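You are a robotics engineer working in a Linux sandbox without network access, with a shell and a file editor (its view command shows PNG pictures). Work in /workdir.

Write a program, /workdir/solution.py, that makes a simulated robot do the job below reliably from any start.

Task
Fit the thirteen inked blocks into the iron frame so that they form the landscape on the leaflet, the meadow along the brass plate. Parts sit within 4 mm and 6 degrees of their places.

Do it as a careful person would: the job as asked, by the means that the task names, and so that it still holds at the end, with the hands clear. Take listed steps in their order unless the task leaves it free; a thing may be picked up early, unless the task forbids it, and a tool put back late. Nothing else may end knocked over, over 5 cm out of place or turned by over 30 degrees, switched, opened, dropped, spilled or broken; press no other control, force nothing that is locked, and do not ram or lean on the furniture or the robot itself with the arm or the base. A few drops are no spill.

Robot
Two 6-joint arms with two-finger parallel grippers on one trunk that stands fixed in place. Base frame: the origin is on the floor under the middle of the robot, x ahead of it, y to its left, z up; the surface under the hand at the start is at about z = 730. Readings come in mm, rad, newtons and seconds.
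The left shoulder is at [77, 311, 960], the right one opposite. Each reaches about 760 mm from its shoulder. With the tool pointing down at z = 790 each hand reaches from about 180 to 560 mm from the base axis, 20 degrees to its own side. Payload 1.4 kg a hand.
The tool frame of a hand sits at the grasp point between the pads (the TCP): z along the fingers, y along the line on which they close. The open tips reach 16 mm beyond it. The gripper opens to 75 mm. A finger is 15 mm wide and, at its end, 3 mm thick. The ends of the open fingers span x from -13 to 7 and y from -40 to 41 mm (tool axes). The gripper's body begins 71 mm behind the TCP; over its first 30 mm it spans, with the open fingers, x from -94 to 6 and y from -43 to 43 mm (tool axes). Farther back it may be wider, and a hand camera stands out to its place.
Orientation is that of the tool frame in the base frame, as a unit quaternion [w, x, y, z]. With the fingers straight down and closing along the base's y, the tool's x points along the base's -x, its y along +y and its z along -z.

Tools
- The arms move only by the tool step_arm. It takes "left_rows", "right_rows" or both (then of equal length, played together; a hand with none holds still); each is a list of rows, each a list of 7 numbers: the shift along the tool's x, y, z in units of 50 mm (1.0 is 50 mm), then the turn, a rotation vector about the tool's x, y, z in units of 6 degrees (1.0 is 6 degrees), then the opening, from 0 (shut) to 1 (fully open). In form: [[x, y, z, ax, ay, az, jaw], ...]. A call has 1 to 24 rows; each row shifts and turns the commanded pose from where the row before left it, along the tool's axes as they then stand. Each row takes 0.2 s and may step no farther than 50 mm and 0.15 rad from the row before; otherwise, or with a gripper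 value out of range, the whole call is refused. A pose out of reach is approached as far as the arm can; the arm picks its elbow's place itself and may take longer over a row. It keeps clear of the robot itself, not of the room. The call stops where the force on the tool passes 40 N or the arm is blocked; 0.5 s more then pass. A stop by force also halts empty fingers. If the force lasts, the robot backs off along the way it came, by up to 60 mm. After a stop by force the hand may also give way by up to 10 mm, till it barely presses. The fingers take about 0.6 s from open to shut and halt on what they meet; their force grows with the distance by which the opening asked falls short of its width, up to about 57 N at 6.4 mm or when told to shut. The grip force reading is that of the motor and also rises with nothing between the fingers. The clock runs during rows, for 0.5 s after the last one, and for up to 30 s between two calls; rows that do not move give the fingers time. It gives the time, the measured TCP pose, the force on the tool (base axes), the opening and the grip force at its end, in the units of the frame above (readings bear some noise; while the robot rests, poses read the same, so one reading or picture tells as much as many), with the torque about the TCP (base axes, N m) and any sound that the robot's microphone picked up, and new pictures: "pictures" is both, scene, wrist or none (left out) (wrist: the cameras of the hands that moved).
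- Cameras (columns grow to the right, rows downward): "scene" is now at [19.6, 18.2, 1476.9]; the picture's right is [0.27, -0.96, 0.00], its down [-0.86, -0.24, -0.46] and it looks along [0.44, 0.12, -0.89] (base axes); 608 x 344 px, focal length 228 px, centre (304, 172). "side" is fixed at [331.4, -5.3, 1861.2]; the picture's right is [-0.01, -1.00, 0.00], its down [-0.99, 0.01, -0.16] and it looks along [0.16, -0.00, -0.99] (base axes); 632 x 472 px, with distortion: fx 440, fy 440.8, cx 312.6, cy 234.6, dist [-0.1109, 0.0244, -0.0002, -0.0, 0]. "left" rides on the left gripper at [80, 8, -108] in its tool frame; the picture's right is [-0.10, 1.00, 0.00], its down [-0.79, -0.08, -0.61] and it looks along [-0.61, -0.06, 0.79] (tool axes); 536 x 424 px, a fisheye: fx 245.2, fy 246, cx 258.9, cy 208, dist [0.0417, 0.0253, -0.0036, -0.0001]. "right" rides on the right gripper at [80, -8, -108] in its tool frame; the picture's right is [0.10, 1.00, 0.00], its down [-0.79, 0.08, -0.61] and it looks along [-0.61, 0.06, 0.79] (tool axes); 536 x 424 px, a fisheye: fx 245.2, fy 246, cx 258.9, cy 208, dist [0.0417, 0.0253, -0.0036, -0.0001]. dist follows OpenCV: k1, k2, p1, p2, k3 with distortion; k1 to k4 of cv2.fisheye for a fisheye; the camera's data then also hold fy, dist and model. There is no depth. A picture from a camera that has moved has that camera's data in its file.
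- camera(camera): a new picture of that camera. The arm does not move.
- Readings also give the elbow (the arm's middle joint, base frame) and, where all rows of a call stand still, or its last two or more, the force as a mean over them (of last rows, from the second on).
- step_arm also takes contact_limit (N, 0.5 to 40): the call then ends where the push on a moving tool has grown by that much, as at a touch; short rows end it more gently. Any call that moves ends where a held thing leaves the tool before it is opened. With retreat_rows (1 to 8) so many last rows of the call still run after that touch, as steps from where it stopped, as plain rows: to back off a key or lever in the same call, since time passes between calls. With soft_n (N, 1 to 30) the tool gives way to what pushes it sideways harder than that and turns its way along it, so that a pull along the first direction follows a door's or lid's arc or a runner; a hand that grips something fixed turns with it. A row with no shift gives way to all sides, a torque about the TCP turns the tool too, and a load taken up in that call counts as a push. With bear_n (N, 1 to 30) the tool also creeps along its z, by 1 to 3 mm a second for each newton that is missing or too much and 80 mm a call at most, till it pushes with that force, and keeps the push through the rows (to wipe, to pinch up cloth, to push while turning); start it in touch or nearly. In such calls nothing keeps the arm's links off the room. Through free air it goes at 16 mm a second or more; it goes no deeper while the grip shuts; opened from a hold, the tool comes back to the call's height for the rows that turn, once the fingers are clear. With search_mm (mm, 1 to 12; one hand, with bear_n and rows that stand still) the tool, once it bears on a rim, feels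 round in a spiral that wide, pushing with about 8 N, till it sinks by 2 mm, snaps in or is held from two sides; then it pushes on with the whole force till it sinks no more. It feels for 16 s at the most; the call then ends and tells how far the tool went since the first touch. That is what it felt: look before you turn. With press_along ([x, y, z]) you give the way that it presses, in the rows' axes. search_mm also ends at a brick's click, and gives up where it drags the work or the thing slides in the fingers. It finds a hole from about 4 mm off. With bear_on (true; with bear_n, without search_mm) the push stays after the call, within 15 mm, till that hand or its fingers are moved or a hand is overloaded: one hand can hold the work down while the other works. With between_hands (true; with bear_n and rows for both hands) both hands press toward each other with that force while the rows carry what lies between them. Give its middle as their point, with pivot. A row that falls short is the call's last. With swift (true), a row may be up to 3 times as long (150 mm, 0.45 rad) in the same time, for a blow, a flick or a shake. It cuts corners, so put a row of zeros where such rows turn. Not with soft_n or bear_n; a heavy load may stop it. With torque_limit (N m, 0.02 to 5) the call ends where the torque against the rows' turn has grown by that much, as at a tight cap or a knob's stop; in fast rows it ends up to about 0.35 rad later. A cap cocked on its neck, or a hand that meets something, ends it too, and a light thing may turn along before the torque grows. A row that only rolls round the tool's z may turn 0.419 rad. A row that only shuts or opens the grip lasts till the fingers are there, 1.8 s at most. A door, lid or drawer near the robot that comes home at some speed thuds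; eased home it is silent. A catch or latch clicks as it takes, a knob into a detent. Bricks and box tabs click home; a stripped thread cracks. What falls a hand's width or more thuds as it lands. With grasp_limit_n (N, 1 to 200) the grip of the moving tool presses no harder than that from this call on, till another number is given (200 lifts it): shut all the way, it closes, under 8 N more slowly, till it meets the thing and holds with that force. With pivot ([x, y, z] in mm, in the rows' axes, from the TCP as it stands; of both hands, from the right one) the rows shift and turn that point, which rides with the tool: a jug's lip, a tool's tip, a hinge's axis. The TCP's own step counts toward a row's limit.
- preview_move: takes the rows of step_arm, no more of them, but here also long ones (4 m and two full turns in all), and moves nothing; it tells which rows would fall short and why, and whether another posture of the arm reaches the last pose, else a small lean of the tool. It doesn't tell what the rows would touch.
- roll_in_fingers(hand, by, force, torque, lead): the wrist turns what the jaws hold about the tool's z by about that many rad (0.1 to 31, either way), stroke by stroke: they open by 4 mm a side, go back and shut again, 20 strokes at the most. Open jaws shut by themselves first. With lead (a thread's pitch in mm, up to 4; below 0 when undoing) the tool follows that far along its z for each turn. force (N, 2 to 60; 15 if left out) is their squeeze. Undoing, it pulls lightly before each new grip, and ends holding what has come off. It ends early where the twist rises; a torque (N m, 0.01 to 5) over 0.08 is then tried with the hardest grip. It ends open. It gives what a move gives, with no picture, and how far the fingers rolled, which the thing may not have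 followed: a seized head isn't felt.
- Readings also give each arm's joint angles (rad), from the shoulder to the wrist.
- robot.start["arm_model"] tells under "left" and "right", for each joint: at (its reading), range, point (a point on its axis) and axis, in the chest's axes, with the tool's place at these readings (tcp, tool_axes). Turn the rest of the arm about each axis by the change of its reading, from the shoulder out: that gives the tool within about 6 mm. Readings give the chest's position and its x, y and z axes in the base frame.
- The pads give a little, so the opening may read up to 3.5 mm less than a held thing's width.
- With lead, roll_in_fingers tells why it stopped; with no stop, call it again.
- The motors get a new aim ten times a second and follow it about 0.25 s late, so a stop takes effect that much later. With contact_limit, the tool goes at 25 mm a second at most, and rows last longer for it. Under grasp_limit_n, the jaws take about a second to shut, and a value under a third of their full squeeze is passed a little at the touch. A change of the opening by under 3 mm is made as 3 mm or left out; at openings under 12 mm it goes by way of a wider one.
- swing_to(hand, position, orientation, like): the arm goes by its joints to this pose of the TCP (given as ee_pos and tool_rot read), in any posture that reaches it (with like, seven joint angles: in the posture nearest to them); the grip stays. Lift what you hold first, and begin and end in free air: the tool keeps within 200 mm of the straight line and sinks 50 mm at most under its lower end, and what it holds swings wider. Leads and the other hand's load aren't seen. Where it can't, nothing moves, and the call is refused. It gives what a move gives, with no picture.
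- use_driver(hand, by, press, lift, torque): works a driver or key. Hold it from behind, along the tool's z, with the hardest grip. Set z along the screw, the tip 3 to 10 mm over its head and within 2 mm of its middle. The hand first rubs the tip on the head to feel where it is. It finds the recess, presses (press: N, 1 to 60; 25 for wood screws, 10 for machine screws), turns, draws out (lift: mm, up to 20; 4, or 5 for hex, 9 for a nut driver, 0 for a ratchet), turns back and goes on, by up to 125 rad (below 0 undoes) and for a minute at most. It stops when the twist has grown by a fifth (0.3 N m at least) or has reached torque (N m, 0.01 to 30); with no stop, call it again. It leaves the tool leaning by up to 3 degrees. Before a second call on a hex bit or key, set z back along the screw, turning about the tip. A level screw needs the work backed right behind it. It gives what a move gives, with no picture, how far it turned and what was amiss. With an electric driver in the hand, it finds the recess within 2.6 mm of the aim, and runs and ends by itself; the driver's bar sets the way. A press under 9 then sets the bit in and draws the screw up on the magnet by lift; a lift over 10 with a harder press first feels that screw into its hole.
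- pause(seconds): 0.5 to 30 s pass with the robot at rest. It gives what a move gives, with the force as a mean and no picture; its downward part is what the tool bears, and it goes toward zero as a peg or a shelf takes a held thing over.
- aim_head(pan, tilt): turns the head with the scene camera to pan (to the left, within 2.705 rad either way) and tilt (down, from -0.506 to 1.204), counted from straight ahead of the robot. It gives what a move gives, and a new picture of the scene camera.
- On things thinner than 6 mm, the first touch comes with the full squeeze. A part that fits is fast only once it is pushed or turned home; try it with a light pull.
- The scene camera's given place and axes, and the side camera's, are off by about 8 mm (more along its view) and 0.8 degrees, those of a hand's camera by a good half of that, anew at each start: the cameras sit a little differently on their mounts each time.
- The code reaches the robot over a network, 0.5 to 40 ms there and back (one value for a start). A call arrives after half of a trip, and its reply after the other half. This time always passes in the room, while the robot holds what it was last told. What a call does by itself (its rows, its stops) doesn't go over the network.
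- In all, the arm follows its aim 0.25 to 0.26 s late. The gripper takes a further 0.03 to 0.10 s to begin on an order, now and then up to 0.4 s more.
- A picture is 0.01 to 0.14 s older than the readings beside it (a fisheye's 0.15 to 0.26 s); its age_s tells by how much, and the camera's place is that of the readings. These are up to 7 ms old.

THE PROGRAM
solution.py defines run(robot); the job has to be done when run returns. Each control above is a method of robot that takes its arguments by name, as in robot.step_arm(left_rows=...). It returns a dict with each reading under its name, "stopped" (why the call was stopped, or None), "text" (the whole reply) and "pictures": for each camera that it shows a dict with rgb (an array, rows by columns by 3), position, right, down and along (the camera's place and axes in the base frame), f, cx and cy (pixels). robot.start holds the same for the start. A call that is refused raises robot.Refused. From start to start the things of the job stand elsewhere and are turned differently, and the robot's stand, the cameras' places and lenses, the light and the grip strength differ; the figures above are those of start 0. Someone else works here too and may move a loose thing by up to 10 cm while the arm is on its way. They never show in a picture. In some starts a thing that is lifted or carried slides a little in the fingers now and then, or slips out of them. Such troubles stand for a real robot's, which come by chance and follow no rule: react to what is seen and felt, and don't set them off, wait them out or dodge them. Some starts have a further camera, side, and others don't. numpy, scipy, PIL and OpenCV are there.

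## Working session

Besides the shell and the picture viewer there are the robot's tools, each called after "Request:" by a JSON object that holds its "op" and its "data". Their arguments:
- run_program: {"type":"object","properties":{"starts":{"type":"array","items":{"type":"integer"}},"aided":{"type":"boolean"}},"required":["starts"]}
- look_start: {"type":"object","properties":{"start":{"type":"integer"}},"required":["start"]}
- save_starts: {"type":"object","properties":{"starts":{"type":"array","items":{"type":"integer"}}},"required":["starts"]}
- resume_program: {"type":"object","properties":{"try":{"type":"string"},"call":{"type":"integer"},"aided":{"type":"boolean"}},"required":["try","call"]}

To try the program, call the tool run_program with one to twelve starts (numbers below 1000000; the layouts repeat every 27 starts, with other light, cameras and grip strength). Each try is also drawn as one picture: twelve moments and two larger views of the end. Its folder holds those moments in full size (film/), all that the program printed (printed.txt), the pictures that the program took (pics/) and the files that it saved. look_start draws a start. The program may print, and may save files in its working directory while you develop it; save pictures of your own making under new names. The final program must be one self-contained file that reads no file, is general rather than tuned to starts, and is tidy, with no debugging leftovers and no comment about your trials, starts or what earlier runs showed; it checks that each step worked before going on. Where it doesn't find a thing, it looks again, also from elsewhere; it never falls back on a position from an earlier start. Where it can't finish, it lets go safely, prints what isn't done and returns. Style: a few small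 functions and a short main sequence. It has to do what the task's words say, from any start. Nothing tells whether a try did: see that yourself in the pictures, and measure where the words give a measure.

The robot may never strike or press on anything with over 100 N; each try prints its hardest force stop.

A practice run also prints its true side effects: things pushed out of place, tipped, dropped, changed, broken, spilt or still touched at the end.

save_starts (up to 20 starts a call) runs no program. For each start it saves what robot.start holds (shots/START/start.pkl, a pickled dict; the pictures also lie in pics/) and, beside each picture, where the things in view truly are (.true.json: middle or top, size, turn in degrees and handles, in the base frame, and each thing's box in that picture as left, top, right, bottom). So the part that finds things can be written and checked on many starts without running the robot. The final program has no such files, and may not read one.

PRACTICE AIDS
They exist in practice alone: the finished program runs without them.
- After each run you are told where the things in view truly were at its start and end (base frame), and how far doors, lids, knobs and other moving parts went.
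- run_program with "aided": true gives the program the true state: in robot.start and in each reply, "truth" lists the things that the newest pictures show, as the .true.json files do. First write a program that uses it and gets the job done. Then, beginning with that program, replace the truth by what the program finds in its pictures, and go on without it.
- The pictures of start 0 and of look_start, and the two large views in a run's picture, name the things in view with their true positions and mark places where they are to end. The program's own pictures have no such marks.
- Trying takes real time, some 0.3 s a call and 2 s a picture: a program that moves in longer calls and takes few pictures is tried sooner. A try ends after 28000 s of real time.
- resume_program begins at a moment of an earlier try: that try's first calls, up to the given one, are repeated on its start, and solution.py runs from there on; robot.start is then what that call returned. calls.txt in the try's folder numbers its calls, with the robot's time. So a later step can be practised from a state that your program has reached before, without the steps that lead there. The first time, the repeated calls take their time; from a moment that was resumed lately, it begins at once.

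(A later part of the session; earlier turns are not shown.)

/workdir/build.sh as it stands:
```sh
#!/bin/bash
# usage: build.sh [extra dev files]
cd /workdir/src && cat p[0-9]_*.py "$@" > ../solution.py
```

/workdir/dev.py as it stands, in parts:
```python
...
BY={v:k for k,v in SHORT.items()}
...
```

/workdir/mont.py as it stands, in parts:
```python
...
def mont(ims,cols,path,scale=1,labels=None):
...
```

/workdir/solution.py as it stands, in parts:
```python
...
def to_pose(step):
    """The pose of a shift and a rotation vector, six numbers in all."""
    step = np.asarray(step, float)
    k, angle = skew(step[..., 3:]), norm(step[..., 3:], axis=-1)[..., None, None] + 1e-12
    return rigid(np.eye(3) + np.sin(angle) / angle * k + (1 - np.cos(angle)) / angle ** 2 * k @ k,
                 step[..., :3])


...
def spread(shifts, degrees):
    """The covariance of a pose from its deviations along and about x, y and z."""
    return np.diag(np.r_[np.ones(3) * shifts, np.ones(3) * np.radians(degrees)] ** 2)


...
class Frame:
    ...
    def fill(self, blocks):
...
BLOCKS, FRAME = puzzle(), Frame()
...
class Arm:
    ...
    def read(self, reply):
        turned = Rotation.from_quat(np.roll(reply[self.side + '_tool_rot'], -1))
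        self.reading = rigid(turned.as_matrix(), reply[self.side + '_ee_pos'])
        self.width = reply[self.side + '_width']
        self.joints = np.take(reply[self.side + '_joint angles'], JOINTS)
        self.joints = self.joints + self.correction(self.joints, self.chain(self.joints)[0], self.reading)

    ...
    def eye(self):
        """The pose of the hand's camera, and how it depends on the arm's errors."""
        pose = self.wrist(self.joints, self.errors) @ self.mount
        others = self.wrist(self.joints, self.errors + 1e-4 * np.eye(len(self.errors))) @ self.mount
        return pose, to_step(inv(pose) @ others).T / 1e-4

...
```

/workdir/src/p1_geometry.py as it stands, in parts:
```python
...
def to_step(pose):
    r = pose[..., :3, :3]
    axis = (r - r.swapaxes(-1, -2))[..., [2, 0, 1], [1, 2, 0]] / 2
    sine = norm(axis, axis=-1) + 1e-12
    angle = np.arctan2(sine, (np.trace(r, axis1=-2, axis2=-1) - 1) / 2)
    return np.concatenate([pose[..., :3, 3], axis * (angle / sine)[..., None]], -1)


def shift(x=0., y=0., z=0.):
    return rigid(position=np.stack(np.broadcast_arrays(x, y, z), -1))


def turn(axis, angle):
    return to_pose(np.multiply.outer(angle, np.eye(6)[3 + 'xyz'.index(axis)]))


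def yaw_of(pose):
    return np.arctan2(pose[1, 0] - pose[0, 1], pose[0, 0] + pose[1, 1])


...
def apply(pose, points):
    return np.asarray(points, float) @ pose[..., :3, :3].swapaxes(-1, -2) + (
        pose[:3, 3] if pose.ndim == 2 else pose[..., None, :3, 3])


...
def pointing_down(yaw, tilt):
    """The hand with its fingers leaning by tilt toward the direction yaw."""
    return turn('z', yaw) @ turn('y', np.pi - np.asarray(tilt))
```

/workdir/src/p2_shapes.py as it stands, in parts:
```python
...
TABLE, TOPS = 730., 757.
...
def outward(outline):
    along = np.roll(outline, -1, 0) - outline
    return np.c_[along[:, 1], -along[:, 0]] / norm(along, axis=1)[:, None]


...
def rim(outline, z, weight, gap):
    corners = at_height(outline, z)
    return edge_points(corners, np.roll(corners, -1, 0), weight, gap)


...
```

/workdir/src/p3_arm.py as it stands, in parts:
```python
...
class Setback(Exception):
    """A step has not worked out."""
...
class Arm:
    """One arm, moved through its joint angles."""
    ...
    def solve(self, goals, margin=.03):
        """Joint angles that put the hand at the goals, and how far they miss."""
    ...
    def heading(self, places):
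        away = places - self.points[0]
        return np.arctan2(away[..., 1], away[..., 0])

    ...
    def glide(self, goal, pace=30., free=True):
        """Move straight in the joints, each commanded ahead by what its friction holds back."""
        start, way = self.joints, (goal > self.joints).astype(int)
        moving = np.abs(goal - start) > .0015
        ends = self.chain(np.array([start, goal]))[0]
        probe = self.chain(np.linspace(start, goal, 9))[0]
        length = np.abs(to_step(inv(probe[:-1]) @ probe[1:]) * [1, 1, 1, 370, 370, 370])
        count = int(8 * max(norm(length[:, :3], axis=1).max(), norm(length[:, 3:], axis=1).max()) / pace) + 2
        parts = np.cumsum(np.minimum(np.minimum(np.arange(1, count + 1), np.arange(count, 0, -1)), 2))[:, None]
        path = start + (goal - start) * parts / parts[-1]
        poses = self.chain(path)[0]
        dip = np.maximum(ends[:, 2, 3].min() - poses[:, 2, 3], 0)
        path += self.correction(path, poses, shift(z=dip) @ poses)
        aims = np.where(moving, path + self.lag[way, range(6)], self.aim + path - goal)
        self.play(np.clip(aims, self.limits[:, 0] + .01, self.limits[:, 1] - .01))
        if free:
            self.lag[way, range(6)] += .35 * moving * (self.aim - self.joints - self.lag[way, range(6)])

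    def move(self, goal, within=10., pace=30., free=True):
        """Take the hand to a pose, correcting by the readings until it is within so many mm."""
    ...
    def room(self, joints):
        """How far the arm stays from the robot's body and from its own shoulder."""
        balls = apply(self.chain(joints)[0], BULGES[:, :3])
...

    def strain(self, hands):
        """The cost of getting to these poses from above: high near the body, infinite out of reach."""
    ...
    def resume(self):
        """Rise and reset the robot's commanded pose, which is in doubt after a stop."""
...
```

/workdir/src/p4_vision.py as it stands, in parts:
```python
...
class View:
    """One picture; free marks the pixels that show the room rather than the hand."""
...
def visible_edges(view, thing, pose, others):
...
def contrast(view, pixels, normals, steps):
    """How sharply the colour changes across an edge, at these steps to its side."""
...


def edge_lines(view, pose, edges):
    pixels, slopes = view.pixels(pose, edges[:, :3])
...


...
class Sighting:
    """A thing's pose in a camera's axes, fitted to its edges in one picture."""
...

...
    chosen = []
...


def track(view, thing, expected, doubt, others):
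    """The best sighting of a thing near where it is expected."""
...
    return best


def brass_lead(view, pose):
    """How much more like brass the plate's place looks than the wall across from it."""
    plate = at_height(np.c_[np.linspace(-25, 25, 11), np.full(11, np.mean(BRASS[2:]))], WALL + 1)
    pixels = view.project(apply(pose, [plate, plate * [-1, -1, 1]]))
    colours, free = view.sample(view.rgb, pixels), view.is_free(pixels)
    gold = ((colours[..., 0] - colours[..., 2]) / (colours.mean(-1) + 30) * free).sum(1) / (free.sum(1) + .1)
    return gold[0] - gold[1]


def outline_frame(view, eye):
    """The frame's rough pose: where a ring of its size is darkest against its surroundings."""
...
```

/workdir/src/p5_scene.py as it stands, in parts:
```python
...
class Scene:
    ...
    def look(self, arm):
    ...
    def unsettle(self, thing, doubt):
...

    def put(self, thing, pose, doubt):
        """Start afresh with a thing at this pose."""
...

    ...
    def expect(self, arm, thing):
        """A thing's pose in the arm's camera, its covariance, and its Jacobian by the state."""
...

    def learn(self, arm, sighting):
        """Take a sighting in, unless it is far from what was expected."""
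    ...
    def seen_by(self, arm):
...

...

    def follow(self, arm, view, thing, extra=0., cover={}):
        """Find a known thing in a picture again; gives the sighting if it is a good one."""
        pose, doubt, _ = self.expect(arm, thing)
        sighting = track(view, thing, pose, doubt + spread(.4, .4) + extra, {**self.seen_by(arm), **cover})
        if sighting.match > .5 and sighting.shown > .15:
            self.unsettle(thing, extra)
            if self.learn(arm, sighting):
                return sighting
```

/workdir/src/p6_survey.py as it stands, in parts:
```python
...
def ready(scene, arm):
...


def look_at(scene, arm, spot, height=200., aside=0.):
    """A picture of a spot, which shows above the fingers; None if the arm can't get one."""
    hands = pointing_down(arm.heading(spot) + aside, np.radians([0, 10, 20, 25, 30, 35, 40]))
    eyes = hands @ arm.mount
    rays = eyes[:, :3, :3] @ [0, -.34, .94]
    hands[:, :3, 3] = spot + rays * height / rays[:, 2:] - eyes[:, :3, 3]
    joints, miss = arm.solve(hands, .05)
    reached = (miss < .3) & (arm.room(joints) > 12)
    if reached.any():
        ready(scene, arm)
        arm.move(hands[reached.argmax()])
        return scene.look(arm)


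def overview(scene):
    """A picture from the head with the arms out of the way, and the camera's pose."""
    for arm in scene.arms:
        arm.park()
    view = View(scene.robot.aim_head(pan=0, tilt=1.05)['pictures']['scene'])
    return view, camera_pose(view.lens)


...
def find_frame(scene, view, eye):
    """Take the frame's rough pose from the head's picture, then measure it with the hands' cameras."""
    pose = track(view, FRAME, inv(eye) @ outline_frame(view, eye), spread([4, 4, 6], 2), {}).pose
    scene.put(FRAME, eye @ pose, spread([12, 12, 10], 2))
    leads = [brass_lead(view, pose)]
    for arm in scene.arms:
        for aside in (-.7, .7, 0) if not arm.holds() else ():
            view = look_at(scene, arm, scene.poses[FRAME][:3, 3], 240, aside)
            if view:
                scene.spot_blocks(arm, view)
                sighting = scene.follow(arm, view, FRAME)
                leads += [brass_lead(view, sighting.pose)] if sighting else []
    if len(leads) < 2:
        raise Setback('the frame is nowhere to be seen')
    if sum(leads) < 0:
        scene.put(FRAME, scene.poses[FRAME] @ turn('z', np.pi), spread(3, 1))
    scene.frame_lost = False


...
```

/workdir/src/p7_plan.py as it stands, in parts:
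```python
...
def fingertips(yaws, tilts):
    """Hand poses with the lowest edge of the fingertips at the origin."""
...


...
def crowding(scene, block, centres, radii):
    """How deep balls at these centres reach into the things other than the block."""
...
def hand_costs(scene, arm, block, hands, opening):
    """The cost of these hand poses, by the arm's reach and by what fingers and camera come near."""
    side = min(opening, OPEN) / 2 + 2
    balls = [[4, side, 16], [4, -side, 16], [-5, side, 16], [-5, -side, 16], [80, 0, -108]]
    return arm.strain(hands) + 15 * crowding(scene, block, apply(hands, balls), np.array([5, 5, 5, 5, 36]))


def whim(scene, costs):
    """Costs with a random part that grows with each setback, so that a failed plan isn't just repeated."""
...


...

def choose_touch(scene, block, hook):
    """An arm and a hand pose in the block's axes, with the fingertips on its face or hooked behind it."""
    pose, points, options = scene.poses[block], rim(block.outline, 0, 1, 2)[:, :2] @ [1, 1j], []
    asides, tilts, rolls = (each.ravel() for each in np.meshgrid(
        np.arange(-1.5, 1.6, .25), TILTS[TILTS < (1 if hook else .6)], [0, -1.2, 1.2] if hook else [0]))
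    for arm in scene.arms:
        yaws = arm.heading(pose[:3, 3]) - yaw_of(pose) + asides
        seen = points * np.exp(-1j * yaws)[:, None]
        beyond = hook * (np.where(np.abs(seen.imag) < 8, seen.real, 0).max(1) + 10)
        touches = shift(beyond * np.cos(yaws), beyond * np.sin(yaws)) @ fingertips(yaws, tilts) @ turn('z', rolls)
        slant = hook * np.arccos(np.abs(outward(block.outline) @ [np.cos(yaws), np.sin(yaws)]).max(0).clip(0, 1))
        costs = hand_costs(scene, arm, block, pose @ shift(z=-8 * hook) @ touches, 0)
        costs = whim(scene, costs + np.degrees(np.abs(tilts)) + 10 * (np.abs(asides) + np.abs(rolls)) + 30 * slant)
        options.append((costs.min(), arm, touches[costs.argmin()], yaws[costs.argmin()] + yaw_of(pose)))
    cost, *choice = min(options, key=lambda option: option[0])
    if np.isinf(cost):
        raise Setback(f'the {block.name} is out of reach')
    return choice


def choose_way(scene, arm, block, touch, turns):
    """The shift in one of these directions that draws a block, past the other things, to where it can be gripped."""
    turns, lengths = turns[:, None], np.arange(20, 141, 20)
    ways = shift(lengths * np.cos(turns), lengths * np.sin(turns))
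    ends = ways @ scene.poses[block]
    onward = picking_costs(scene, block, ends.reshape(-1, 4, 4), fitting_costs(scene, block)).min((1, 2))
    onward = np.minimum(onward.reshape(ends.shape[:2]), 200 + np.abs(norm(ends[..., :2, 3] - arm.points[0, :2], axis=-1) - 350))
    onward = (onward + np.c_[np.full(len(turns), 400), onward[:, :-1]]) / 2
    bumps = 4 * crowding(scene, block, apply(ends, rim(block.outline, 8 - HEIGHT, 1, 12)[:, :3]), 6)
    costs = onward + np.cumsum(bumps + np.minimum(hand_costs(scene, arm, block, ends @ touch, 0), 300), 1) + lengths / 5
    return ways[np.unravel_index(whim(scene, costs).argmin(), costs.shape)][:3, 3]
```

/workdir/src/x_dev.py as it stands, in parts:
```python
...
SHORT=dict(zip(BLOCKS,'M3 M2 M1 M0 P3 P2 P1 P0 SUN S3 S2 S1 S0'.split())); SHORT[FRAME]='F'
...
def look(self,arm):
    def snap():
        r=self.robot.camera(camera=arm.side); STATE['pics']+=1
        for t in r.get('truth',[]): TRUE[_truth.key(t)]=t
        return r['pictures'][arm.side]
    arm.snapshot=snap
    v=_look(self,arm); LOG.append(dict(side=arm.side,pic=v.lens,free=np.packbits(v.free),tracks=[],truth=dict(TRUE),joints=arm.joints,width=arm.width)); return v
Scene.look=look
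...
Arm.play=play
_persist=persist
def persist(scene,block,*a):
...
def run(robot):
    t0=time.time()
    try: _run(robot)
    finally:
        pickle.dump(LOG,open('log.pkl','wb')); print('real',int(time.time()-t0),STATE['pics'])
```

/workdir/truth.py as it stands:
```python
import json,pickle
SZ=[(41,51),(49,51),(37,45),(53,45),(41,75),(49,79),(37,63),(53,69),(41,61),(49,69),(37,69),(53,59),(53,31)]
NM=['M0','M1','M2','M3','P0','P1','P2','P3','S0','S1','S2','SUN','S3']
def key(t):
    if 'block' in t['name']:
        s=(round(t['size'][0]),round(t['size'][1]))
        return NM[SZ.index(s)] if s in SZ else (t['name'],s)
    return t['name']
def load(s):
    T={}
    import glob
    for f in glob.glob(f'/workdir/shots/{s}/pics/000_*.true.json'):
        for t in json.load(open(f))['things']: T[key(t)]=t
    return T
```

View /workdir/v/a.png

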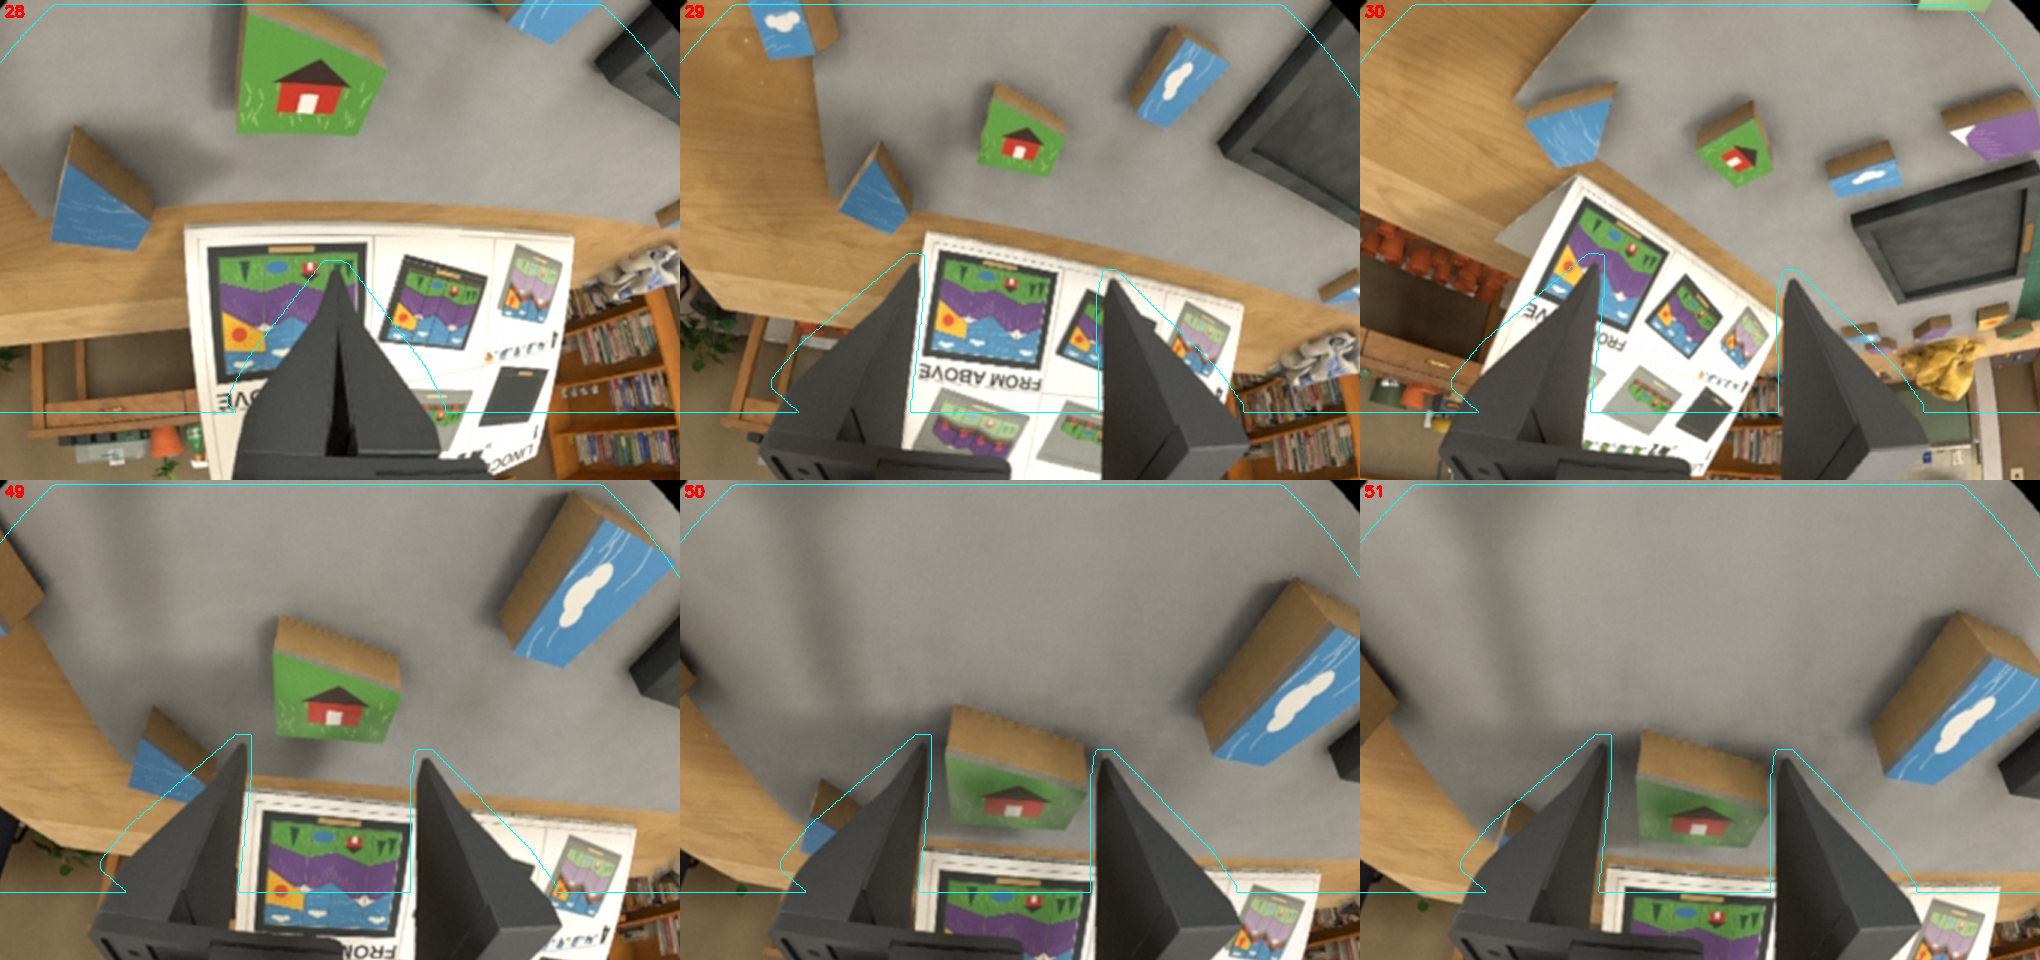

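```bash
cd /workdir; cp solution.py old_solution.py; python - <<'EOF'
p='src/p4_vision.py'; s=open(p).read()
a=s.index('def track('); b=s.index('def brass_lead(')
s=s[:a]+'''def likely_poses(view, edges, pose, doubt):
    """Poses near the given one that lay these edges on strong contrasts, by a random search from coarse to fine."""
    pixels, normals, slopes = edge_lines(view, pose, edges)
    table = np.minimum(contrast(view, pixels, normals, np.arange(-40., 41)), 2) * edges[:, 6:] / edges[:, 6].sum()
    root, random = np.linalg.cholesky(doubt), np.random.default_rng(0)
    slopes, best = slopes @ root, np.zeros((40, 6))
    for blur, count in (3, 60), (3, 30), (2, 30), (2, 30), (1.2, 30), (1.2, 30), (.8, 30):
        stride = np.linalg.cholesky(inv(np.eye(6) / 2 + bool(best.any()) * slopes.T @ slopes / len(slopes) / blur ** 2))
        draws = best[:, None] + random.normal(size=(40, count, 6)) @ stride.T * np.linspace(0, 1, count)[:, None] ** .5
        columns = np.clip(draws @ slopes.T + 40.5, 0, 80).astype(int)
        merit = cv2.GaussianBlur(table, (19, 1), blur)[np.arange(len(edges)), columns].sum(-1) - .003 * (draws ** 2).sum(-1)
        best = draws[range(40), merit.argmax(1)]
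    chosen = []
    for draw in best[np.argsort(-merit.max(1))]:
        if all(np.abs(slopes @ (draw - other)).mean() > 1 for other in chosen):
            chosen.append(draw)
    return pose @ to_pose(np.array(chosen[:4]) @ root.T)


def track(view, thing, expected, doubt, others):
    """The best sighting of a thing near where it is expected."""
    best = Sighting(view, thing, expected, expected, doubt, others)
    for centre in expected, None:
        centre = best.pose if centre is None else centre
        edges = visible_edges(view, thing, centre, others)
        if len(edges) >= 10 and best.match < .9:
            best = max([best] + [Sighting(view, thing, start, expected, doubt, others)
                                 for start in likely_poses(view, edges, centre, doubt)], key=lambda s: s.score)
    return best


'''+s[b:]
open(p,'w').write(s)
EOF
./build.sh; cat > d4.py <<'EOF'
from dev import *
import old_solution as old
def cases(run):
    L=pickle.load(open(f'runs/{run}/log.pkl','rb'))
    for k,e in enumerate(L):
        for t in e['tracks']:
            v=View(e['pic']); v.free=np.unpackbits(e['free'])[:v.free.size].reshape(v.free.shape)
            FRAME.fill([BY[n] for n in e['seated']])
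            yield k,v,BY[t[0]],t[1],t[2],{BY[n]:p for n,p in t[3].items()},t[4],t[5]
if __name__=='__main__':
  for run in sys.argv[1:]:
    out=[];n=0;t0=time.time();M=[]
    for k,v,thing,ex,d,o,p,m in cases(run):
        if thing is not FRAME or (m>.72 and k%6) or n>28 and m<.5: continue
        n+=m<.5
        s=track(v,thing,ex,d+spread(2,.4),o); M.append(s.match)
        if m<.72 or abs(s.match-m)>.05: out.append('%d:%.2f>%.2f'%(k,m,s.match))
    print(run,' '.join(out),'t',round((time.time()-t0)/len(M),2))
EOF
export OMP_NUM_THREADS=1 OPENBLAS_NUM_THREADS=1; (python d4.py 015_start0 015_start38 015_start7 > /tmp/a.txt 2>&1 & python d4.py 015_start46 015_start45 >/tmp/b.txt 2>&1; wait); cat /tmp/a.txt /tmp/b.txt; rm -f notes.txt
```

```text
015_start0 16:0.59>0.58 25:0.62>0.62 26:0.61>0.61 27:0.69>0.75 28:0.49>0.69 52:0.70>0.70 53:0.69>0.69 54:0.69>0.70 66:0.69>0.69 67:0.65>0.65 68:0.67>0.67 69:0.67>0.67 75:0.69>0.69 76:0.66>0.66 77:0.68>0.68 78:0.70>0.70 83:0.69>0.69 85:0.71>0.71 114:0.75>0.82 136:0.49>0.77 137:0.43>0.43 138:0.45>0.42 139:0.37>0.36 140:0.43>0.43 141:0.41>0.42 142:0.37>0.33 143:0.31>0.43 144:0.46>0.42 145:0.33>0.37 146:0.42>0.42 147:0.30>0.41 148:0.36>0.34 149:0.31>0.41 150:0.34>0.44 151:0.36>0.37 152:0.32>0.33 153:0.45>0.42 154:0.29>0.37 155:0.41>0.35 156:0.45>0.42 157:0.32>0.35 158:0.42>0.43 159:0.44>0.42 160:0.36>0.37 161:0.32>0.40 162:0.44>0.40 163:0.34>0.32 t 0.19
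015_start38 14:0.62>0.80 18:0.62>0.87 19:0.60>0.78 105:0.51>0.81 106:0.48>0.49 107:0.61>0.60 108:0.39>0.41 109:0.42>0.42 t 0.17
015_start7 92:0.67>0.67 93:0.70>0.70 t 0.15
015_start46 99:0.52>0.79 106:0.71>0.71 118:0.68>0.68 121:0.65>0.65 140:0.25>0.84 141:0.36>0.42 142:0.36>0.36 143:0.33>0.37 144:0.40>0.42 145:0.38>0.37 146:0.40>0.40 147:0.37>0.42 148:0.37>0.37 149:0.35>0.38 150:0.35>0.42 151:0.36>0.40 152:0.36>0.38 153:0.38>0.42 154:0.36>0.39 155:0.36>0.38 156:0.39>0.42 157:0.36>0.36 158:0.35>0.40 159:0.41>0.42 160:0.41>0.41 161:0.40>0.40 162:0.39>0.43 163:0.36>0.36 164:0.36>0.39 165:0.40>0.43 166:0.36>0.36 167:0.42>0.40 168:0.40>0.42 t 0.2
015_start45 16:0.67>0.67 81:0.71>0.72 111:0.70>0.70 112:0.70>0.70 t 0.14
```

```bash
cd /workdir; cat > d5.py <<'EOF'
from d4 import *
ims=[]
for run,ks in ('015_start0',[137,138]),('015_start46',[141,143]),('015_start38',[106,108]):
    for k,v,thing,ex,d,o,p,m in cases(run):
        if k not in ks or thing is not FRAME: continue
        r=[]
        for dx in range(-30,31,15):
            for dy in range(-30,31,15):
                r.append(track(v,thing,ex@shift(dx,dy),spread([8,8,10],2),o))
        s=max(r,key=lambda s:s.score); print(run,k,round(s.match,2),to_step(inv(ex)@s.pose)*[1,1,1,57,57,57],'sd',np.sqrt(np.diag(d))*[1,1,1,57,57,57])
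        ims.append(draw(v,[(FRAME,s.pose,'')],1.5)[:480,60:740])
mont(ims,3,'v/a.png')
EOF
python d5.py
```

```text
015_start0 137 0.43 [  3.7   0.1 -21.5   0.3  -0.6   0.8] sd [ 12.3  12.3  10.2   2.1   2.1   2.1]
015_start0 138 0.46 [18.2  0.3 -2.9  0.8 -2.8  0.6] sd [ 12.2  12.2  10.2   2.1   2.1   2.1]
015_start46 141 0.45 [-23.2  24.6  -5.4   0.2  -1.1  -1.4] sd [ 12.2  12.2  10.2   2.1   2.1   2.1]
015_start46 143 0.42 [-2.9 14.7 10.9  0.5 -1.2 -0.8] sd [ 12.2  12.2  10.2   2.1   2.1   2.1]
015_start38 106 0.81 [ 2.6 14.6  1.7  0.7  0.4 -0.3] sd [ 1.1  1.1  1.1  0.5  0.5  0.5]
015_start38 108 0.48 [-1.6 13.6 -4.3  1.9 -0.4  0. ] sd [ 2.4  2.4  2.1  0.6  0.6  0.6]
```

```bash
cd /workdir; cat > ed.py <<'EOF'
def sub(p,old,new):
    p='/workdir/src/'+p; s=open(p).read(); assert s.count(old)==1,(p,old,s.count(old)); open(p,'w').write(s.replace(old,new))
def span(p,a,b,new):
    p='/workdir/src/'+p; s=open(p).read(); i=s.index(a); j=s.index(b,i) if b else len(s); open(p,'w').write(s[:i]+new+s[j:])
EOF
python - <<'EOF'
from ed import *
span('p5_scene.py','    def follow(',None,'''    def follow(self, arm, view, thing, cover={}):
        """Find a known thing in a picture again, if need be well off its place; gives the sighting if it is good."""
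        pose, doubt, _ = self.expect(arm, thing)
        others = {**self.seen_by(arm), **cover}
        sighting = track(view, thing, pose, doubt + spread(2, .4), others)
        if sighting.match < .7:
            farther = track(view, thing, pose, doubt + spread(10, 1.5), others)
            sighting = farther if farther.match > sighting.match + .1 else sighting
        if sighting.match > .5 and sighting.shown > .15:
            if self.learn(arm, sighting):
                return sighting
            self.unsettle(thing, spread(8, 1))
            if sighting.match > .6 and self.learn(arm, sighting):
                return sighting
''')
span('p6_survey.py','def look_at(','def overview(','''def look_at(scene, arm, spot, height=200., aside=0.):
    """A picture of a spot, which shows above the fingers; None if the arm can't get one."""
    hands = pointing_down(arm.heading(spot) + aside, np.radians([0, 10, 20, 25, 30, 35, 40]))
    eyes = hands @ arm.mount
    rays = eyes[:, :3, :3] @ [0, -.34, .94]
    hands[:, :3, 3] = spot + rays * height / rays[:, 2:] - eyes[:, :3, 3]
    hands[:, 0, 3] += np.maximum(200 - (hands @ arm.mount)[:, 0, 3], 0)
    joints, miss = arm.solve(hands, .05)
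    reached = (miss < .3) & (arm.room(joints) > 12)
    if reached.any():
        ready(scene, arm)
        try:
            arm.move(hands[reached.argmax()])
            return scene.look(arm)
        except Setback:
            arm.resume()


''')
sub('p6_survey.py','''    pose = track(view, FRAME, inv(eye) @ outline_frame(view, eye), spread([4, 4, 6], 2), {}).pose
    scene.put(FRAME, eye @ pose, spread([12, 12, 10], 2))
''','''    pose = outline_frame(view, eye)
    if FRAME in scene.poses and pose[:2, 0] @ scene.poses[FRAME][:2, 0] < 0:
        pose = pose @ turn('z', np.pi)
    pose = track(view, FRAME, inv(eye) @ pose, spread([4, 4, 6], 2), {}).pose
    scene.put(FRAME, eye @ pose, spread([12, 12, 10], 2))
''')
sub('p6_survey.py',"    if sum(leads) < 0:\n","    if sum(leads) < 0 and not FRAME.blocks:\n")
span('p7_plan.py','def choose_touch(','def choose_way(','''def choose_touch(scene, block, hook):
    """An arm, a hand pose in the block's axes with the fingertips on its face or hooked behind it, and its yaw."""
    pose, points, options = scene.poses[block], rim(block.outline, 0, 1, 2)[:, :2] @ [1, 1j], []
    level = shift(*pose[:3, 3]) @ turn('z', yaw_of(pose))
    asides, tilts, rolls = (each.ravel() for each in np.meshgrid(
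        np.arange(-1.5, 1.6, .25), np.radians(np.arange(0, 61, 5) if hook else np.arange(-25, 36, 5)),
        [0, -1.3, 1.3] if hook else [0]))
    for arm in scene.arms:
        yaws = arm.heading(pose[:3, 3]) - yaw_of(pose) + asides
        seen = points * np.exp(-1j * yaws)[:, None]
        beyond = hook * (np.where(np.abs(seen.imag) < 8, seen.real, 0).max(1) + 10)
        hands = level @ shift(beyond * np.cos(yaws), beyond * np.sin(yaws)) @ fingertips(yaws, tilts) @ turn('z', rolls)
        slant = hook * np.arccos(np.abs(outward(block.outline) @ [np.cos(yaws), np.sin(yaws)]).max(0).clip(0, 1))
        costs = hand_costs(scene, arm, block, shift(z=-8 * hook) @ hands, 0)
        costs = whim(scene, costs + np.degrees(np.abs(tilts)) + 10 * (np.abs(asides) + np.abs(rolls)) + 30 * slant)
        options.append((costs.min(), arm, inv(pose) @ hands[costs.argmin()], yaws[costs.argmin()] + yaw_of(pose)))
    cost, *choice = min(options, key=lambda option: option[0])
    if np.isinf(cost):
        raise Setback(f'the {block.name} is out of reach')
    return choice


''')
sub('p7_plan.py','''    return arm.strain(hands) + 15 * crowding(scene, block, apply(hands, balls), np.array([5, 5, 5, 5, 36]))
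''','''    balls = apply(hands, balls)
    low = np.maximum(TOPS + 12 - balls[..., -1, 2], 0)
    return arm.strain(hands) + 15 * (low + crowding(scene, block, balls, np.array([5, 5, 5, 5, 36])))
''')
sub('p3_arm.py','''        if free:
            self.lag[way, range(6)] += .35 * moving * (self.aim - self.joints - self.lag[way, range(6)])
''','''        if free:
            self.lag[way, range(6)] += .35 * moving * (self.aim - self.joints - self.lag[way, range(6)])
''')
sub('x_dev.py','_persist=persist','''GL=[]; _glide=Arm.glide
def glide(self,goal,pace=30.,free=True):
    a=dict(side=self.side,start=self.joints,goal=goal,lag=self.lag.copy(),free=free,pic=len(LOG),aim0=self.aim); GL.append(a)
    try: _glide(self,goal,pace,free)
    finally: a.update(aim=self.aim,joints=self.joints,reading=self.reading)
Arm.glide=glide
_persist=persist''')
sub('x_dev.py',"pickle.dump(LOG,open('log.pkl','wb'));","pickle.dump(LOG,open('log.pkl','wb')); pickle.dump(GL,open('gl.pkl','wb'));")
sub('x_dev.py',"joints=arm.joints,width=arm.width))","joints=arm.joints,width=arm.width,errors=arm.errors.copy(),tips=arm.tips,poses={SHORT[k]:p for k,p in self.poses.items()}))")
EOF
./build.sh x_dev.py; python -c "import solution"; rm -f notes.txt
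```

```text
(no output)
```

Request:
{"op": "run_program", "data": {"starts": [45,46,0,22], "aided": true}}

```text
start 45: the program ran to its end; ended at 817 s after 586 calls; force stops 0; side effects: none; picture: runs/016_start45/film.png
truly, at the start (base frame, mm): iron frame middle [425.0, 106.0, 746.0], turned 170.0 degrees; meadow block middle [494.0, -250.0, 749.0], turned -39.0 degrees; mountain block middle [298.0, -62.0, 741.0], turned 77.0 degrees; sky block middle [528.0, 268.0, 749.0], turned -92.0 degrees; meadow block middle [528.0, -156.0, 749.0], turned 6.0 degrees; mountain block middle [232.0, 231.0, 741.0], turned 136.0 degrees; sky block middle [713.0, -204.0, 747.0], turned -167.0 degrees; meadow block middle [422.0, -156.0, 749.0], turned -4.0 degrees; mountain block middle [539.0, 461.0, 749.0], turned -80.0 degrees; sky block middle [602.0, -262.0, 749.0], turned 110.0 degrees; meadow block middle [265.0, 388.0, 741.0], turned 171.0 degrees; mountain block middle [528.0, 356.0, 749.0], turned -95.0 degrees; sun block middle [422.0, 356.0, 749.0], turned -85.0 degrees; sky block middle [649.0, -6.0, 749.0], turned 130.0 degrees; gray project board middle [540.0, 100.0, 734.0], turned -90.0 degrees; yellow t-shirt middle [531.0, 597.0, 763.0], its own corners (two of the hem, then the upper outer ends) [[578.0, 580.0, 731.0], [513.0, 585.0, 731.0], [446.0, 580.0, 731.0], [595.0, 635.0, 731.0]], the middle of its top edge [488.0, 594.0, 770.0], 18% lying open
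truly, at the end (base frame, mm): iron frame middle [425.0, 106.0, 746.0], turned 170.0 degrees; meadow block middle [502.0, 143.0, 754.0], turned 170.0 degrees; mountain block middle [493.0, 93.0, 754.0], turned 170.0 degrees; sky block middle [487.0, 53.0, 754.0], turned 170.0 degrees; meadow block middle [457.0, 151.0, 754.0], turned 170.0 degrees; mountain block middle [448.0, 103.0, 754.0], turned 170.0 degrees; sky block middle [441.0, 65.0, 754.0], turned 170.0 degrees; meadow block middle [414.0, 162.0, 754.0], turned 170.0 degrees; mountain block middle [406.0, 118.0, 754.0], turned 170.0 degrees; sky block middle [398.0, 72.0, 754.0], turned 170.0 degrees; meadow block middle [369.0, 169.0, 754.0], turned 170.0 degrees; mountain block middle [362.0, 128.0, 754.0], turned 170.0 degrees; sun block middle [357.0, 98.0, 754.0], turned 170.0 degrees; sky block middle [351.0, 62.0, 754.0], turned 170.0 degrees; yellow t-shirt middle [531.0, 597.0, 763.0], its own corners (two of the hem, then the upper outer ends) [[578.0, 580.0, 731.0], [513.0, 585.0, 731.0], [446.0, 580.0, 731.0], [595.0, 635.0, 731.0]], the middle of its top edge [488.0, 594.0, 770.0], 18% lying open
Trying again: the meadow block 3 has moved.
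Trying again: the meadow block 1 does not lie flat in its place.
Trying again: the sky block 2 is not where it was.
All thirteen blocks lie in the frame.
real 912 156

start 46: the program ran to its end; ended at 889 s after 654 calls; force stops 0; side effects: none; picture: runs/016_start46/film.png
truly, at the start (base frame, mm): iron frame middle [522.0, 50.0, 746.0], turned -90.0 degrees; meadow block middle [299.0, -207.0, 741.0], turned -99.0 degrees; mountain block middle [472.0, -118.0, 749.0], turned -94.0 degrees; sky block middle [697.0, 268.0, 749.0], turned 86.0 degrees; meadow block middle [645.0, -191.0, 749.0], turned 92.0 degrees; mountain block middle [349.0, 181.0, 741.0], turned -2.0 degrees; sky block middle [724.0, -278.0, 749.0], turned -117.0 degrees; meadow block middle [478.0, -242.0, 749.0], turned -39.0 degrees; mountain block middle [681.0, 357.0, 749.0], turned 80.0 degrees; sky block middle [579.0, -338.0, 747.0], turned -72.0 degrees; meadow block middle [427.0, 404.0, 749.0], turned -136.0 degrees; mountain block middle [578.0, 306.0, 749.0], turned -95.0 degrees; sun block middle [472.0, 306.0, 749.0], turned -85.0 degrees; sky block middle [578.0, -118.0, 749.0], turned 178.0 degrees; gray project board middle [590.0, 50.0, 734.0], turned -90.0 degrees
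truly, at the end (base frame, mm): iron frame middle [522.0, 49.0, 746.0], turned -90.0 degrees; meadow block middle [472.0, 118.0, 754.0], turned -90.0 degrees; mountain block middle [523.0, 119.0, 754.0], turned -90.0 degrees; sky block middle [566.0, 119.0, 754.0], turned -88.0 degrees; meadow block middle [472.0, 73.0, 754.0], turned -90.0 degrees; mountain block middle [522.0, 73.0, 754.0], turned -90.0 degrees; sky block middle [561.0, 72.0, 754.0], turned -90.0 degrees; meadow block middle [469.0, 29.0, 754.0], turned -90.0 degrees; mountain block middle [514.0, 29.0, 754.0], turned -90.0 degrees; sky block middle [561.0, 29.0, 754.0], turned -90.0 degrees; meadow block middle [469.0, -16.0, 754.0], turned -90.0 degrees; mountain block middle [511.0, -16.0, 754.0], turned -90.0 degrees; sun block middle [541.0, -16.0, 754.0], turned -90.0 degrees; sky block middle [579.0, -16.0, 754.0], turned -90.0 degrees; yellow t-shirt middle [581.0, 547.0, 763.0], its own corners (two of the hem, then the upper outer ends) [[628.0, 530.0, 731.0], [563.0, 535.0, 731.0], [496.0, 530.0, 731.0], [645.0, 585.0, 731.0]], the middle of its top edge [538.0, 544.0, 770.0], 18% lying open
Trying again: the meadow block 1 is not where it was.
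Trying again: the mountain block 3 does not lie flat in its place.
Trying again: the right arm stopped: stopped in row 6 (right hand): the held thing left the tool; the commanded pose is now the measured one.
All thirteen blocks lie in the frame.
real 960 176

start 0: the program ran to its end; ended at 910 s after 651 calls; force stops 0; side effects: none; picture: runs/016_start0/film.png
truly, at the start (base frame, mm): iron frame middle [460.0, 50.0, 746.0], turned -11.0 degrees; meadow block middle [471.0, -322.0, 749.0], turned -137.0 degrees; mountain block middle [472.0, -118.0, 749.0], turned -94.0 degrees; sky block middle [682.0, 136.0, 749.0], turned -34.0 degrees; meadow block middle [615.0, -167.0, 749.0], turned 31.0 degrees; mountain block middle [472.0, 218.0, 749.0], turned -92.0 degrees; sky block middle [697.0, -278.0, 749.0], turned 27.0 degrees; meadow block middle [524.0, -218.0, 749.0], turned 179.0 degrees; mountain block middle [578.0, 394.0, 749.0], turned -95.0 degrees; sky block middle [563.0, -331.0, 749.0], turned 50.0 degrees; meadow block middle [472.0, 394.0, 749.0], turned -178.0 degrees; mountain block middle [653.0, 311.0, 749.0], turned 36.0 degrees; sun block middle [472.0, 306.0, 749.0], turned -85.0 degrees; sky block middle [659.0, -48.0, 749.0], turned -31.0 degrees; yellow t-shirt middle [581.0, 547.0, 763.0], its own corners (two of the hem, then the upper outer ends) [[628.0, 530.0, 731.0], [563.0, 535.0, 731.0], [496.0, 530.0, 731.0], [645.0, 585.0, 731.0]], the middle of its top edge [538.0, 544.0, 770.0], 18% lying open
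truly, at the end (base frame, mm): iron frame middle [460.0, 49.0, 746.0], turned -11.0 degrees; meadow block middle [383.0, 13.0, 754.0], turned -11.0 degrees; mountain block middle [393.0, 64.0, 754.0], turned -11.0 degrees; sky block middle [400.0, 104.0, 754.0], turned -11.0 degrees; meadow block middle [428.0, 5.0, 754.0], turned -11.0 degrees; mountain block middle [437.0, 53.0, 754.0], turned -11.0 degrees; sky block middle [445.0, 91.0, 754.0], turned -11.0 degrees; meadow block middle [471.0, -6.0, 754.0], turned -11.0 degrees; mountain block middle [479.0, 37.0, 754.0], turned -11.0 degrees; sky block middle [487.0, 83.0, 754.0], turned -11.0 degrees; meadow block middle [515.0, -15.0, 754.0], turned -11.0 degrees; mountain block middle [523.0, 26.0, 754.0], turned -11.0 degrees; sun block middle [528.0, 56.0, 754.0], turned -11.0 degrees; sky block middle [535.0, 93.0, 754.0], turned -11.0 degrees; yellow t-shirt middle [581.0, 547.0, 763.0], its own corners (two of the hem, then the upper outer ends) [[628.0, 530.0, 731.0], [563.0, 535.0, 731.0], [496.0, 530.0, 731.0], [645.0, 585.0, 731.0]], the middle of its top edge [538.0, 544.0, 770.0], 18% lying open
Trying again: the sky block 1 is not where it was.
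All thirteen blocks lie in the frame.
real 969 170

start 22: the program ran to its end; ended at 3156 s after 2170 calls; force stops 0; side effects: none; picture: runs/016_start22/film.png
truly, at the start (base frame, mm): iron frame middle [405.0, 51.0, 746.0], turned 169.0 degrees; meadow block middle [202.0, -220.0, 741.0], turned -160.0 degrees; mountain block middle [382.0, -139.0, 749.0], turned -64.0 degrees; sky block middle [651.0, 91.0, 749.0], turned 145.0 degrees; meadow block middle [528.0, -206.0, 749.0], turned 6.0 degrees; mountain block middle [422.0, 218.0, 749.0], turned -92.0 degrees; sky block middle [707.0, -245.0, 749.0], turned 69.0 degrees; meadow block middle [418.0, -293.0, 749.0], turned 26.0 degrees; mountain block middle [542.0, 414.0, 749.0], turned 1.0 degrees; sky block middle [512.0, -309.0, 749.0], turned 137.0 degrees; meadow block middle [415.0, 381.0, 749.0], turned 26.0 degrees; mountain block middle [528.0, 306.0, 749.0], turned -95.0 degrees; sun block middle [217.0, 191.0, 741.0], turned -38.0 degrees; sky block middle [594.0, -10.0, 749.0], turned -79.0 degrees; gray project board middle [540.0, 50.0, 734.0], turned -90.0 degrees
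truly, at the end (base frame, mm): iron frame middle [405.0, 51.0, 746.0], turned 169.0 degrees; meadow block middle [483.0, 86.0, 754.0], turned 169.0 degrees; mountain block middle [473.0, 36.0, 754.0], turned 169.0 degrees; sky block middle [466.0, -5.0, 754.0], turned 169.0 degrees; meadow block middle [438.0, 95.0, 754.0], turned 169.0 degrees; mountain block middle [428.0, 47.0, 754.0], turned 169.0 degrees; sky block middle [420.0, 9.0, 754.0], turned 168.0 degrees; meadow block middle [396.0, 107.0, 754.0], turned 168.0 degrees; mountain block middle [387.0, 63.0, 754.0], turned 168.0 degrees; sky block middle [377.0, 18.0, 754.0], turned 168.0 degrees; meadow block middle [351.0, 116.0, 754.0], turned 169.0 degrees; mountain block middle [343.0, 75.0, 754.0], turned 168.0 degrees; sun block middle [337.0, 46.0, 754.0], turned 169.0 degrees; sky block middle [329.0, 9.0, 754.0], turned 169.0 degrees; yellow t-shirt middle [531.0, 547.0, 763.0], its own corners (two of the hem, then the upper outer ends) [[578.0, 530.0, 731.0], [513.0, 535.0, 731.0], [446.0, 530.0, 731.0], [595.0, 585.0, 731.0]], the middle of its top edge [488.0, 544.0, 770.0], 18% lying open
Trying again: the meadow block 1 does not lie flat in its place.
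Trying again: the mountain block 3 does not lie flat in its place.
Trying again: the mountain block 2 does not lie flat in its place.
Trying again: the left arm stopped: stopped in row 5 (left hand): the held thing left the tool; the commanded pose is now the measured one.
Trying again: the sky block 3 does not lie flat in its place.
Trying again: the sky block 1 does not lie flat in its place.
Trying again: the sky block 1 does not lie flat in its place.
Trying again: the fingers missed the sky block 1.
Trying again: the sky block 1 is nowhere to be seen.
Trying again: the sky block 1 is nowhere to be seen.
Trying again: the sky block 1 is nowhere to be seen.
Trying again: the sky block 1 is nowhere to be seen.
Trying again: the sky block 1 is nowhere to be seen.
Trying again: the sky block 1 is nowhere to be seen.
Trying again: the sky block 1 is nowhere to be seen.
Trying again: the sky block 1 is nowhere to be seen.
Trying again: the sky block 1 is nowhere to be seen.
Trying again: the sky block 1 is nowhere to be seen.
Stopping: too many setbacks.
Not fitted: sky block 1.
real 3262 874
```

```bash
cd /workdir; for s in 22 45 46; do echo == $s; grep -B3 'not lie flat' runs/016_start$s/notes.txt | grep -v '^--\|SETBACK' | cut -c1-130; done; grep -h '^ink' runs/016_start*/notes.txt | awk '{print $NF}' | sort -n | head -5 | tr '\n' ' '; python - <<'EOF'
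import pickle,numpy as np
np.set_printoptions(precision=1,suppress=True,linewidth=200)
for s in 0,22,45,46:
    G=pickle.load(open(f'/workdir/runs/016_start{s}/gl.pkl','rb'))
    for side in 'left','right':
        g=[a for a in G if a['side']==side and a['free']]
        lag=np.array([a['lag'] for a in g])*1e3; miss=np.array([a['joints']-a['goal'] for a in g])*1e3
        print(s,side,len(g),'lag med',np.median(lag,0).ravel(),'maxdev',np.abs(lag-np.median(lag,0)).max((0,1)),'miss rms',np.sqrt((miss**2).mean(0)))
EOF
```

```text
== 22
    track 54 F 0.72 0.86 [ 0.3  1.1  0.2 -0.1 -0.1 -0.2] TRUE [-0.3  0.6  0.3  0.  -0. ]
    track 54 M0 0.93 1.00 [-0.3 -2.3  4.8 -1.5 -0.6  0.3]
after [-0.3 -2.3  4.8 -1.5 -0.6  0.3] 0.93 5.63
    track 71 F 0.79 0.86 [-0.7 -0.7  1.   0.  -0.1  0.1] TRUE [-0.3 -0.1  0.3  0.  -1. ]
    track 71 P2 0.96 1.00 [-0.5 -2.2  4.9 -2.2 -1.1 -0.4]
after [-0.5 -2.2  4.9 -2.2 -1.1 -0.4] 0.96 5.98
    track 81 F 0.76 0.86 [ 0.6  0.4  0.3  0.1 -0.1  0.1] TRUE [-0.3  0.7  0.3  0.  -0. ]
    track 81 P1 0.92 1.00 [-0.4 -1.8  4.  -1.5  2.6  0.8]
after [-0.4 -1.8  4.  -1.5  2.6  0.8] 0.92 5.65
    track 125 F 0.71 0.51 [-0.6  1.  -0.2  0.   0.   0.1] TRUE [-1.2  0.1  0.3  0.  -0. ]
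    track 125 S2 0.89 1.00 [-1.   4.1  7.4  2.5 -1.3  0.4]
after [-1.   4.1  7.4  2.5 -1.3  0.4] 0.89 9.16
    track 150 F 0.83 0.71 [-0.7  1.3  1.6  0.1  0.  -0.1] TRUE [-1.9  1.1  0.3  0.  -0. ]
    track 150 S0 0.93 1.00 [-1.4 -3.4  7.9 -0.3 -1.  -0.4]
after [-1.4 -3.4  7.9 -0.3 -1.  -0.4] 0.93 8.32
    track 153 F 0.86 0.54 [ 0.2  0.1 -0.5 -0.  -0.4 -0.1] TRUE [-1.9  1.1  0.3  0.  -0. ]
    track 153 S0 0.96 1.00 [ 3.5 -0.8  7.1 -0.2  1.3  0.3]
after [ 3.5 -0.8  7.1 -0.2  1.3  0.3] 0.96 7.71
== 45
    track 67 F 0.74 0.75 [ 0.3  1.3  0.7 -0.  -0.1 -0.1] TRUE [-1.   0.8  0.3  0.   0. ]
    track 67 M0 0.98 1.00 [-0.4 -2.   5.5 -2.  -0.3 -0.6]
after [-0.4 -2.   5.5 -2.  -0.3 -0.6] 0.98 6.36
== 46
    track 95 F 0.82 0.91 [-2.6  1.8  2.3  0.   0.1  0.2] TRUE [-0.2  0.2  0.3  0.   0. ]
    track 95 P2 0.97 1.00 [-0.4 -3.6  4.7 -1.  -0.5  0.1]
after [-0.4 -3.6  4.7 -1.  -0.5  0.1] 0.97 5.23
0.80 0.83 0.86 0.92 0.94 0 left 159 lag med [ -4.2 -17.6 -13.6  -5.4  -5.5  -6.5   5.5  14.8   6.6   9.2   5.    7.5] maxdev [  3.1 201.9 377.9 205.8   6.9   5.2] miss rms [ 2.1 23.  53.3 28.6  3.5  2.8]
0 right 98 lag med [ -3.3 -15.7 -11.5  -3.4  -5.7  -5.6   3.2  16.1   2.8   5.6   5.1   6.1] maxdev [ 4.1  8.3 25.5 16.2  4.6  3.9] miss rms [ 2.2  7.1 15.4 10.3  3.5  3. ]
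22 left 387 lag med [ -5.1 -12.8  -7.8  -4.4  -4.   -6.5   4.7  12.8   4.4   6.1   5.1   6.3] maxdev [ 3.8 24.6 41.9 22.7  4.2  6.2] miss rms [ 2.   6.5 10.3  7.   4.1  2.8]
22 right 600 lag med [ -5.7 -15.1 -14.2  -3.6  -7.7  -6.8   4.7  17.1   5.    7.    7.3   6.6] maxdev [ 4.5 48.  58.4 78.2 35.7 10.1] miss rms [ 1.8  9.1 18.4 12.1  4.4  3.1]
45 left 103 lag med [ -3.2 -15.1 -12.9  -4.5  -6.4  -6.8   4.7  16.3   5.1   5.9   6.4   6.6] maxdev [ 3.2  7.3 15.1  9.   5.9  6. ] miss rms [ 2.4  5.6 10.6  7.6  3.3  3.6]
45 right 109 lag med [ -4.5 -16.6  -9.2  -5.2  -3.9  -7.    3.4  14.6   4.2   7.5   4.3   7. ] maxdev [  3.  221.6 389.5 215.9   6.6   4.6] miss rms [ 2.2 29.8 66.4 39.3  3.5  3.6]
46 left 133 lag med [ -4.4 -16.8 -13.5  -6.2  -5.6  -7.3   4.6  13.6   5.9   6.    5.9   6.4] maxdev [ 3.5 23.1 45.4 22.   4.5  3.5] miss rms [ 1.8  9.1 17.3 10.4  3.4  2.7]
46 right 114 lag med [ -4.2 -16.  -17.4  -6.8  -6.8  -6.7   3.8  18.2   5.7   8.8   7.4   6. ] maxdev [  4.2  54.2 125.6  63.7   6.    3. ] miss rms [ 47.7  75.1 130.1  17.5  27.   88.1]
```

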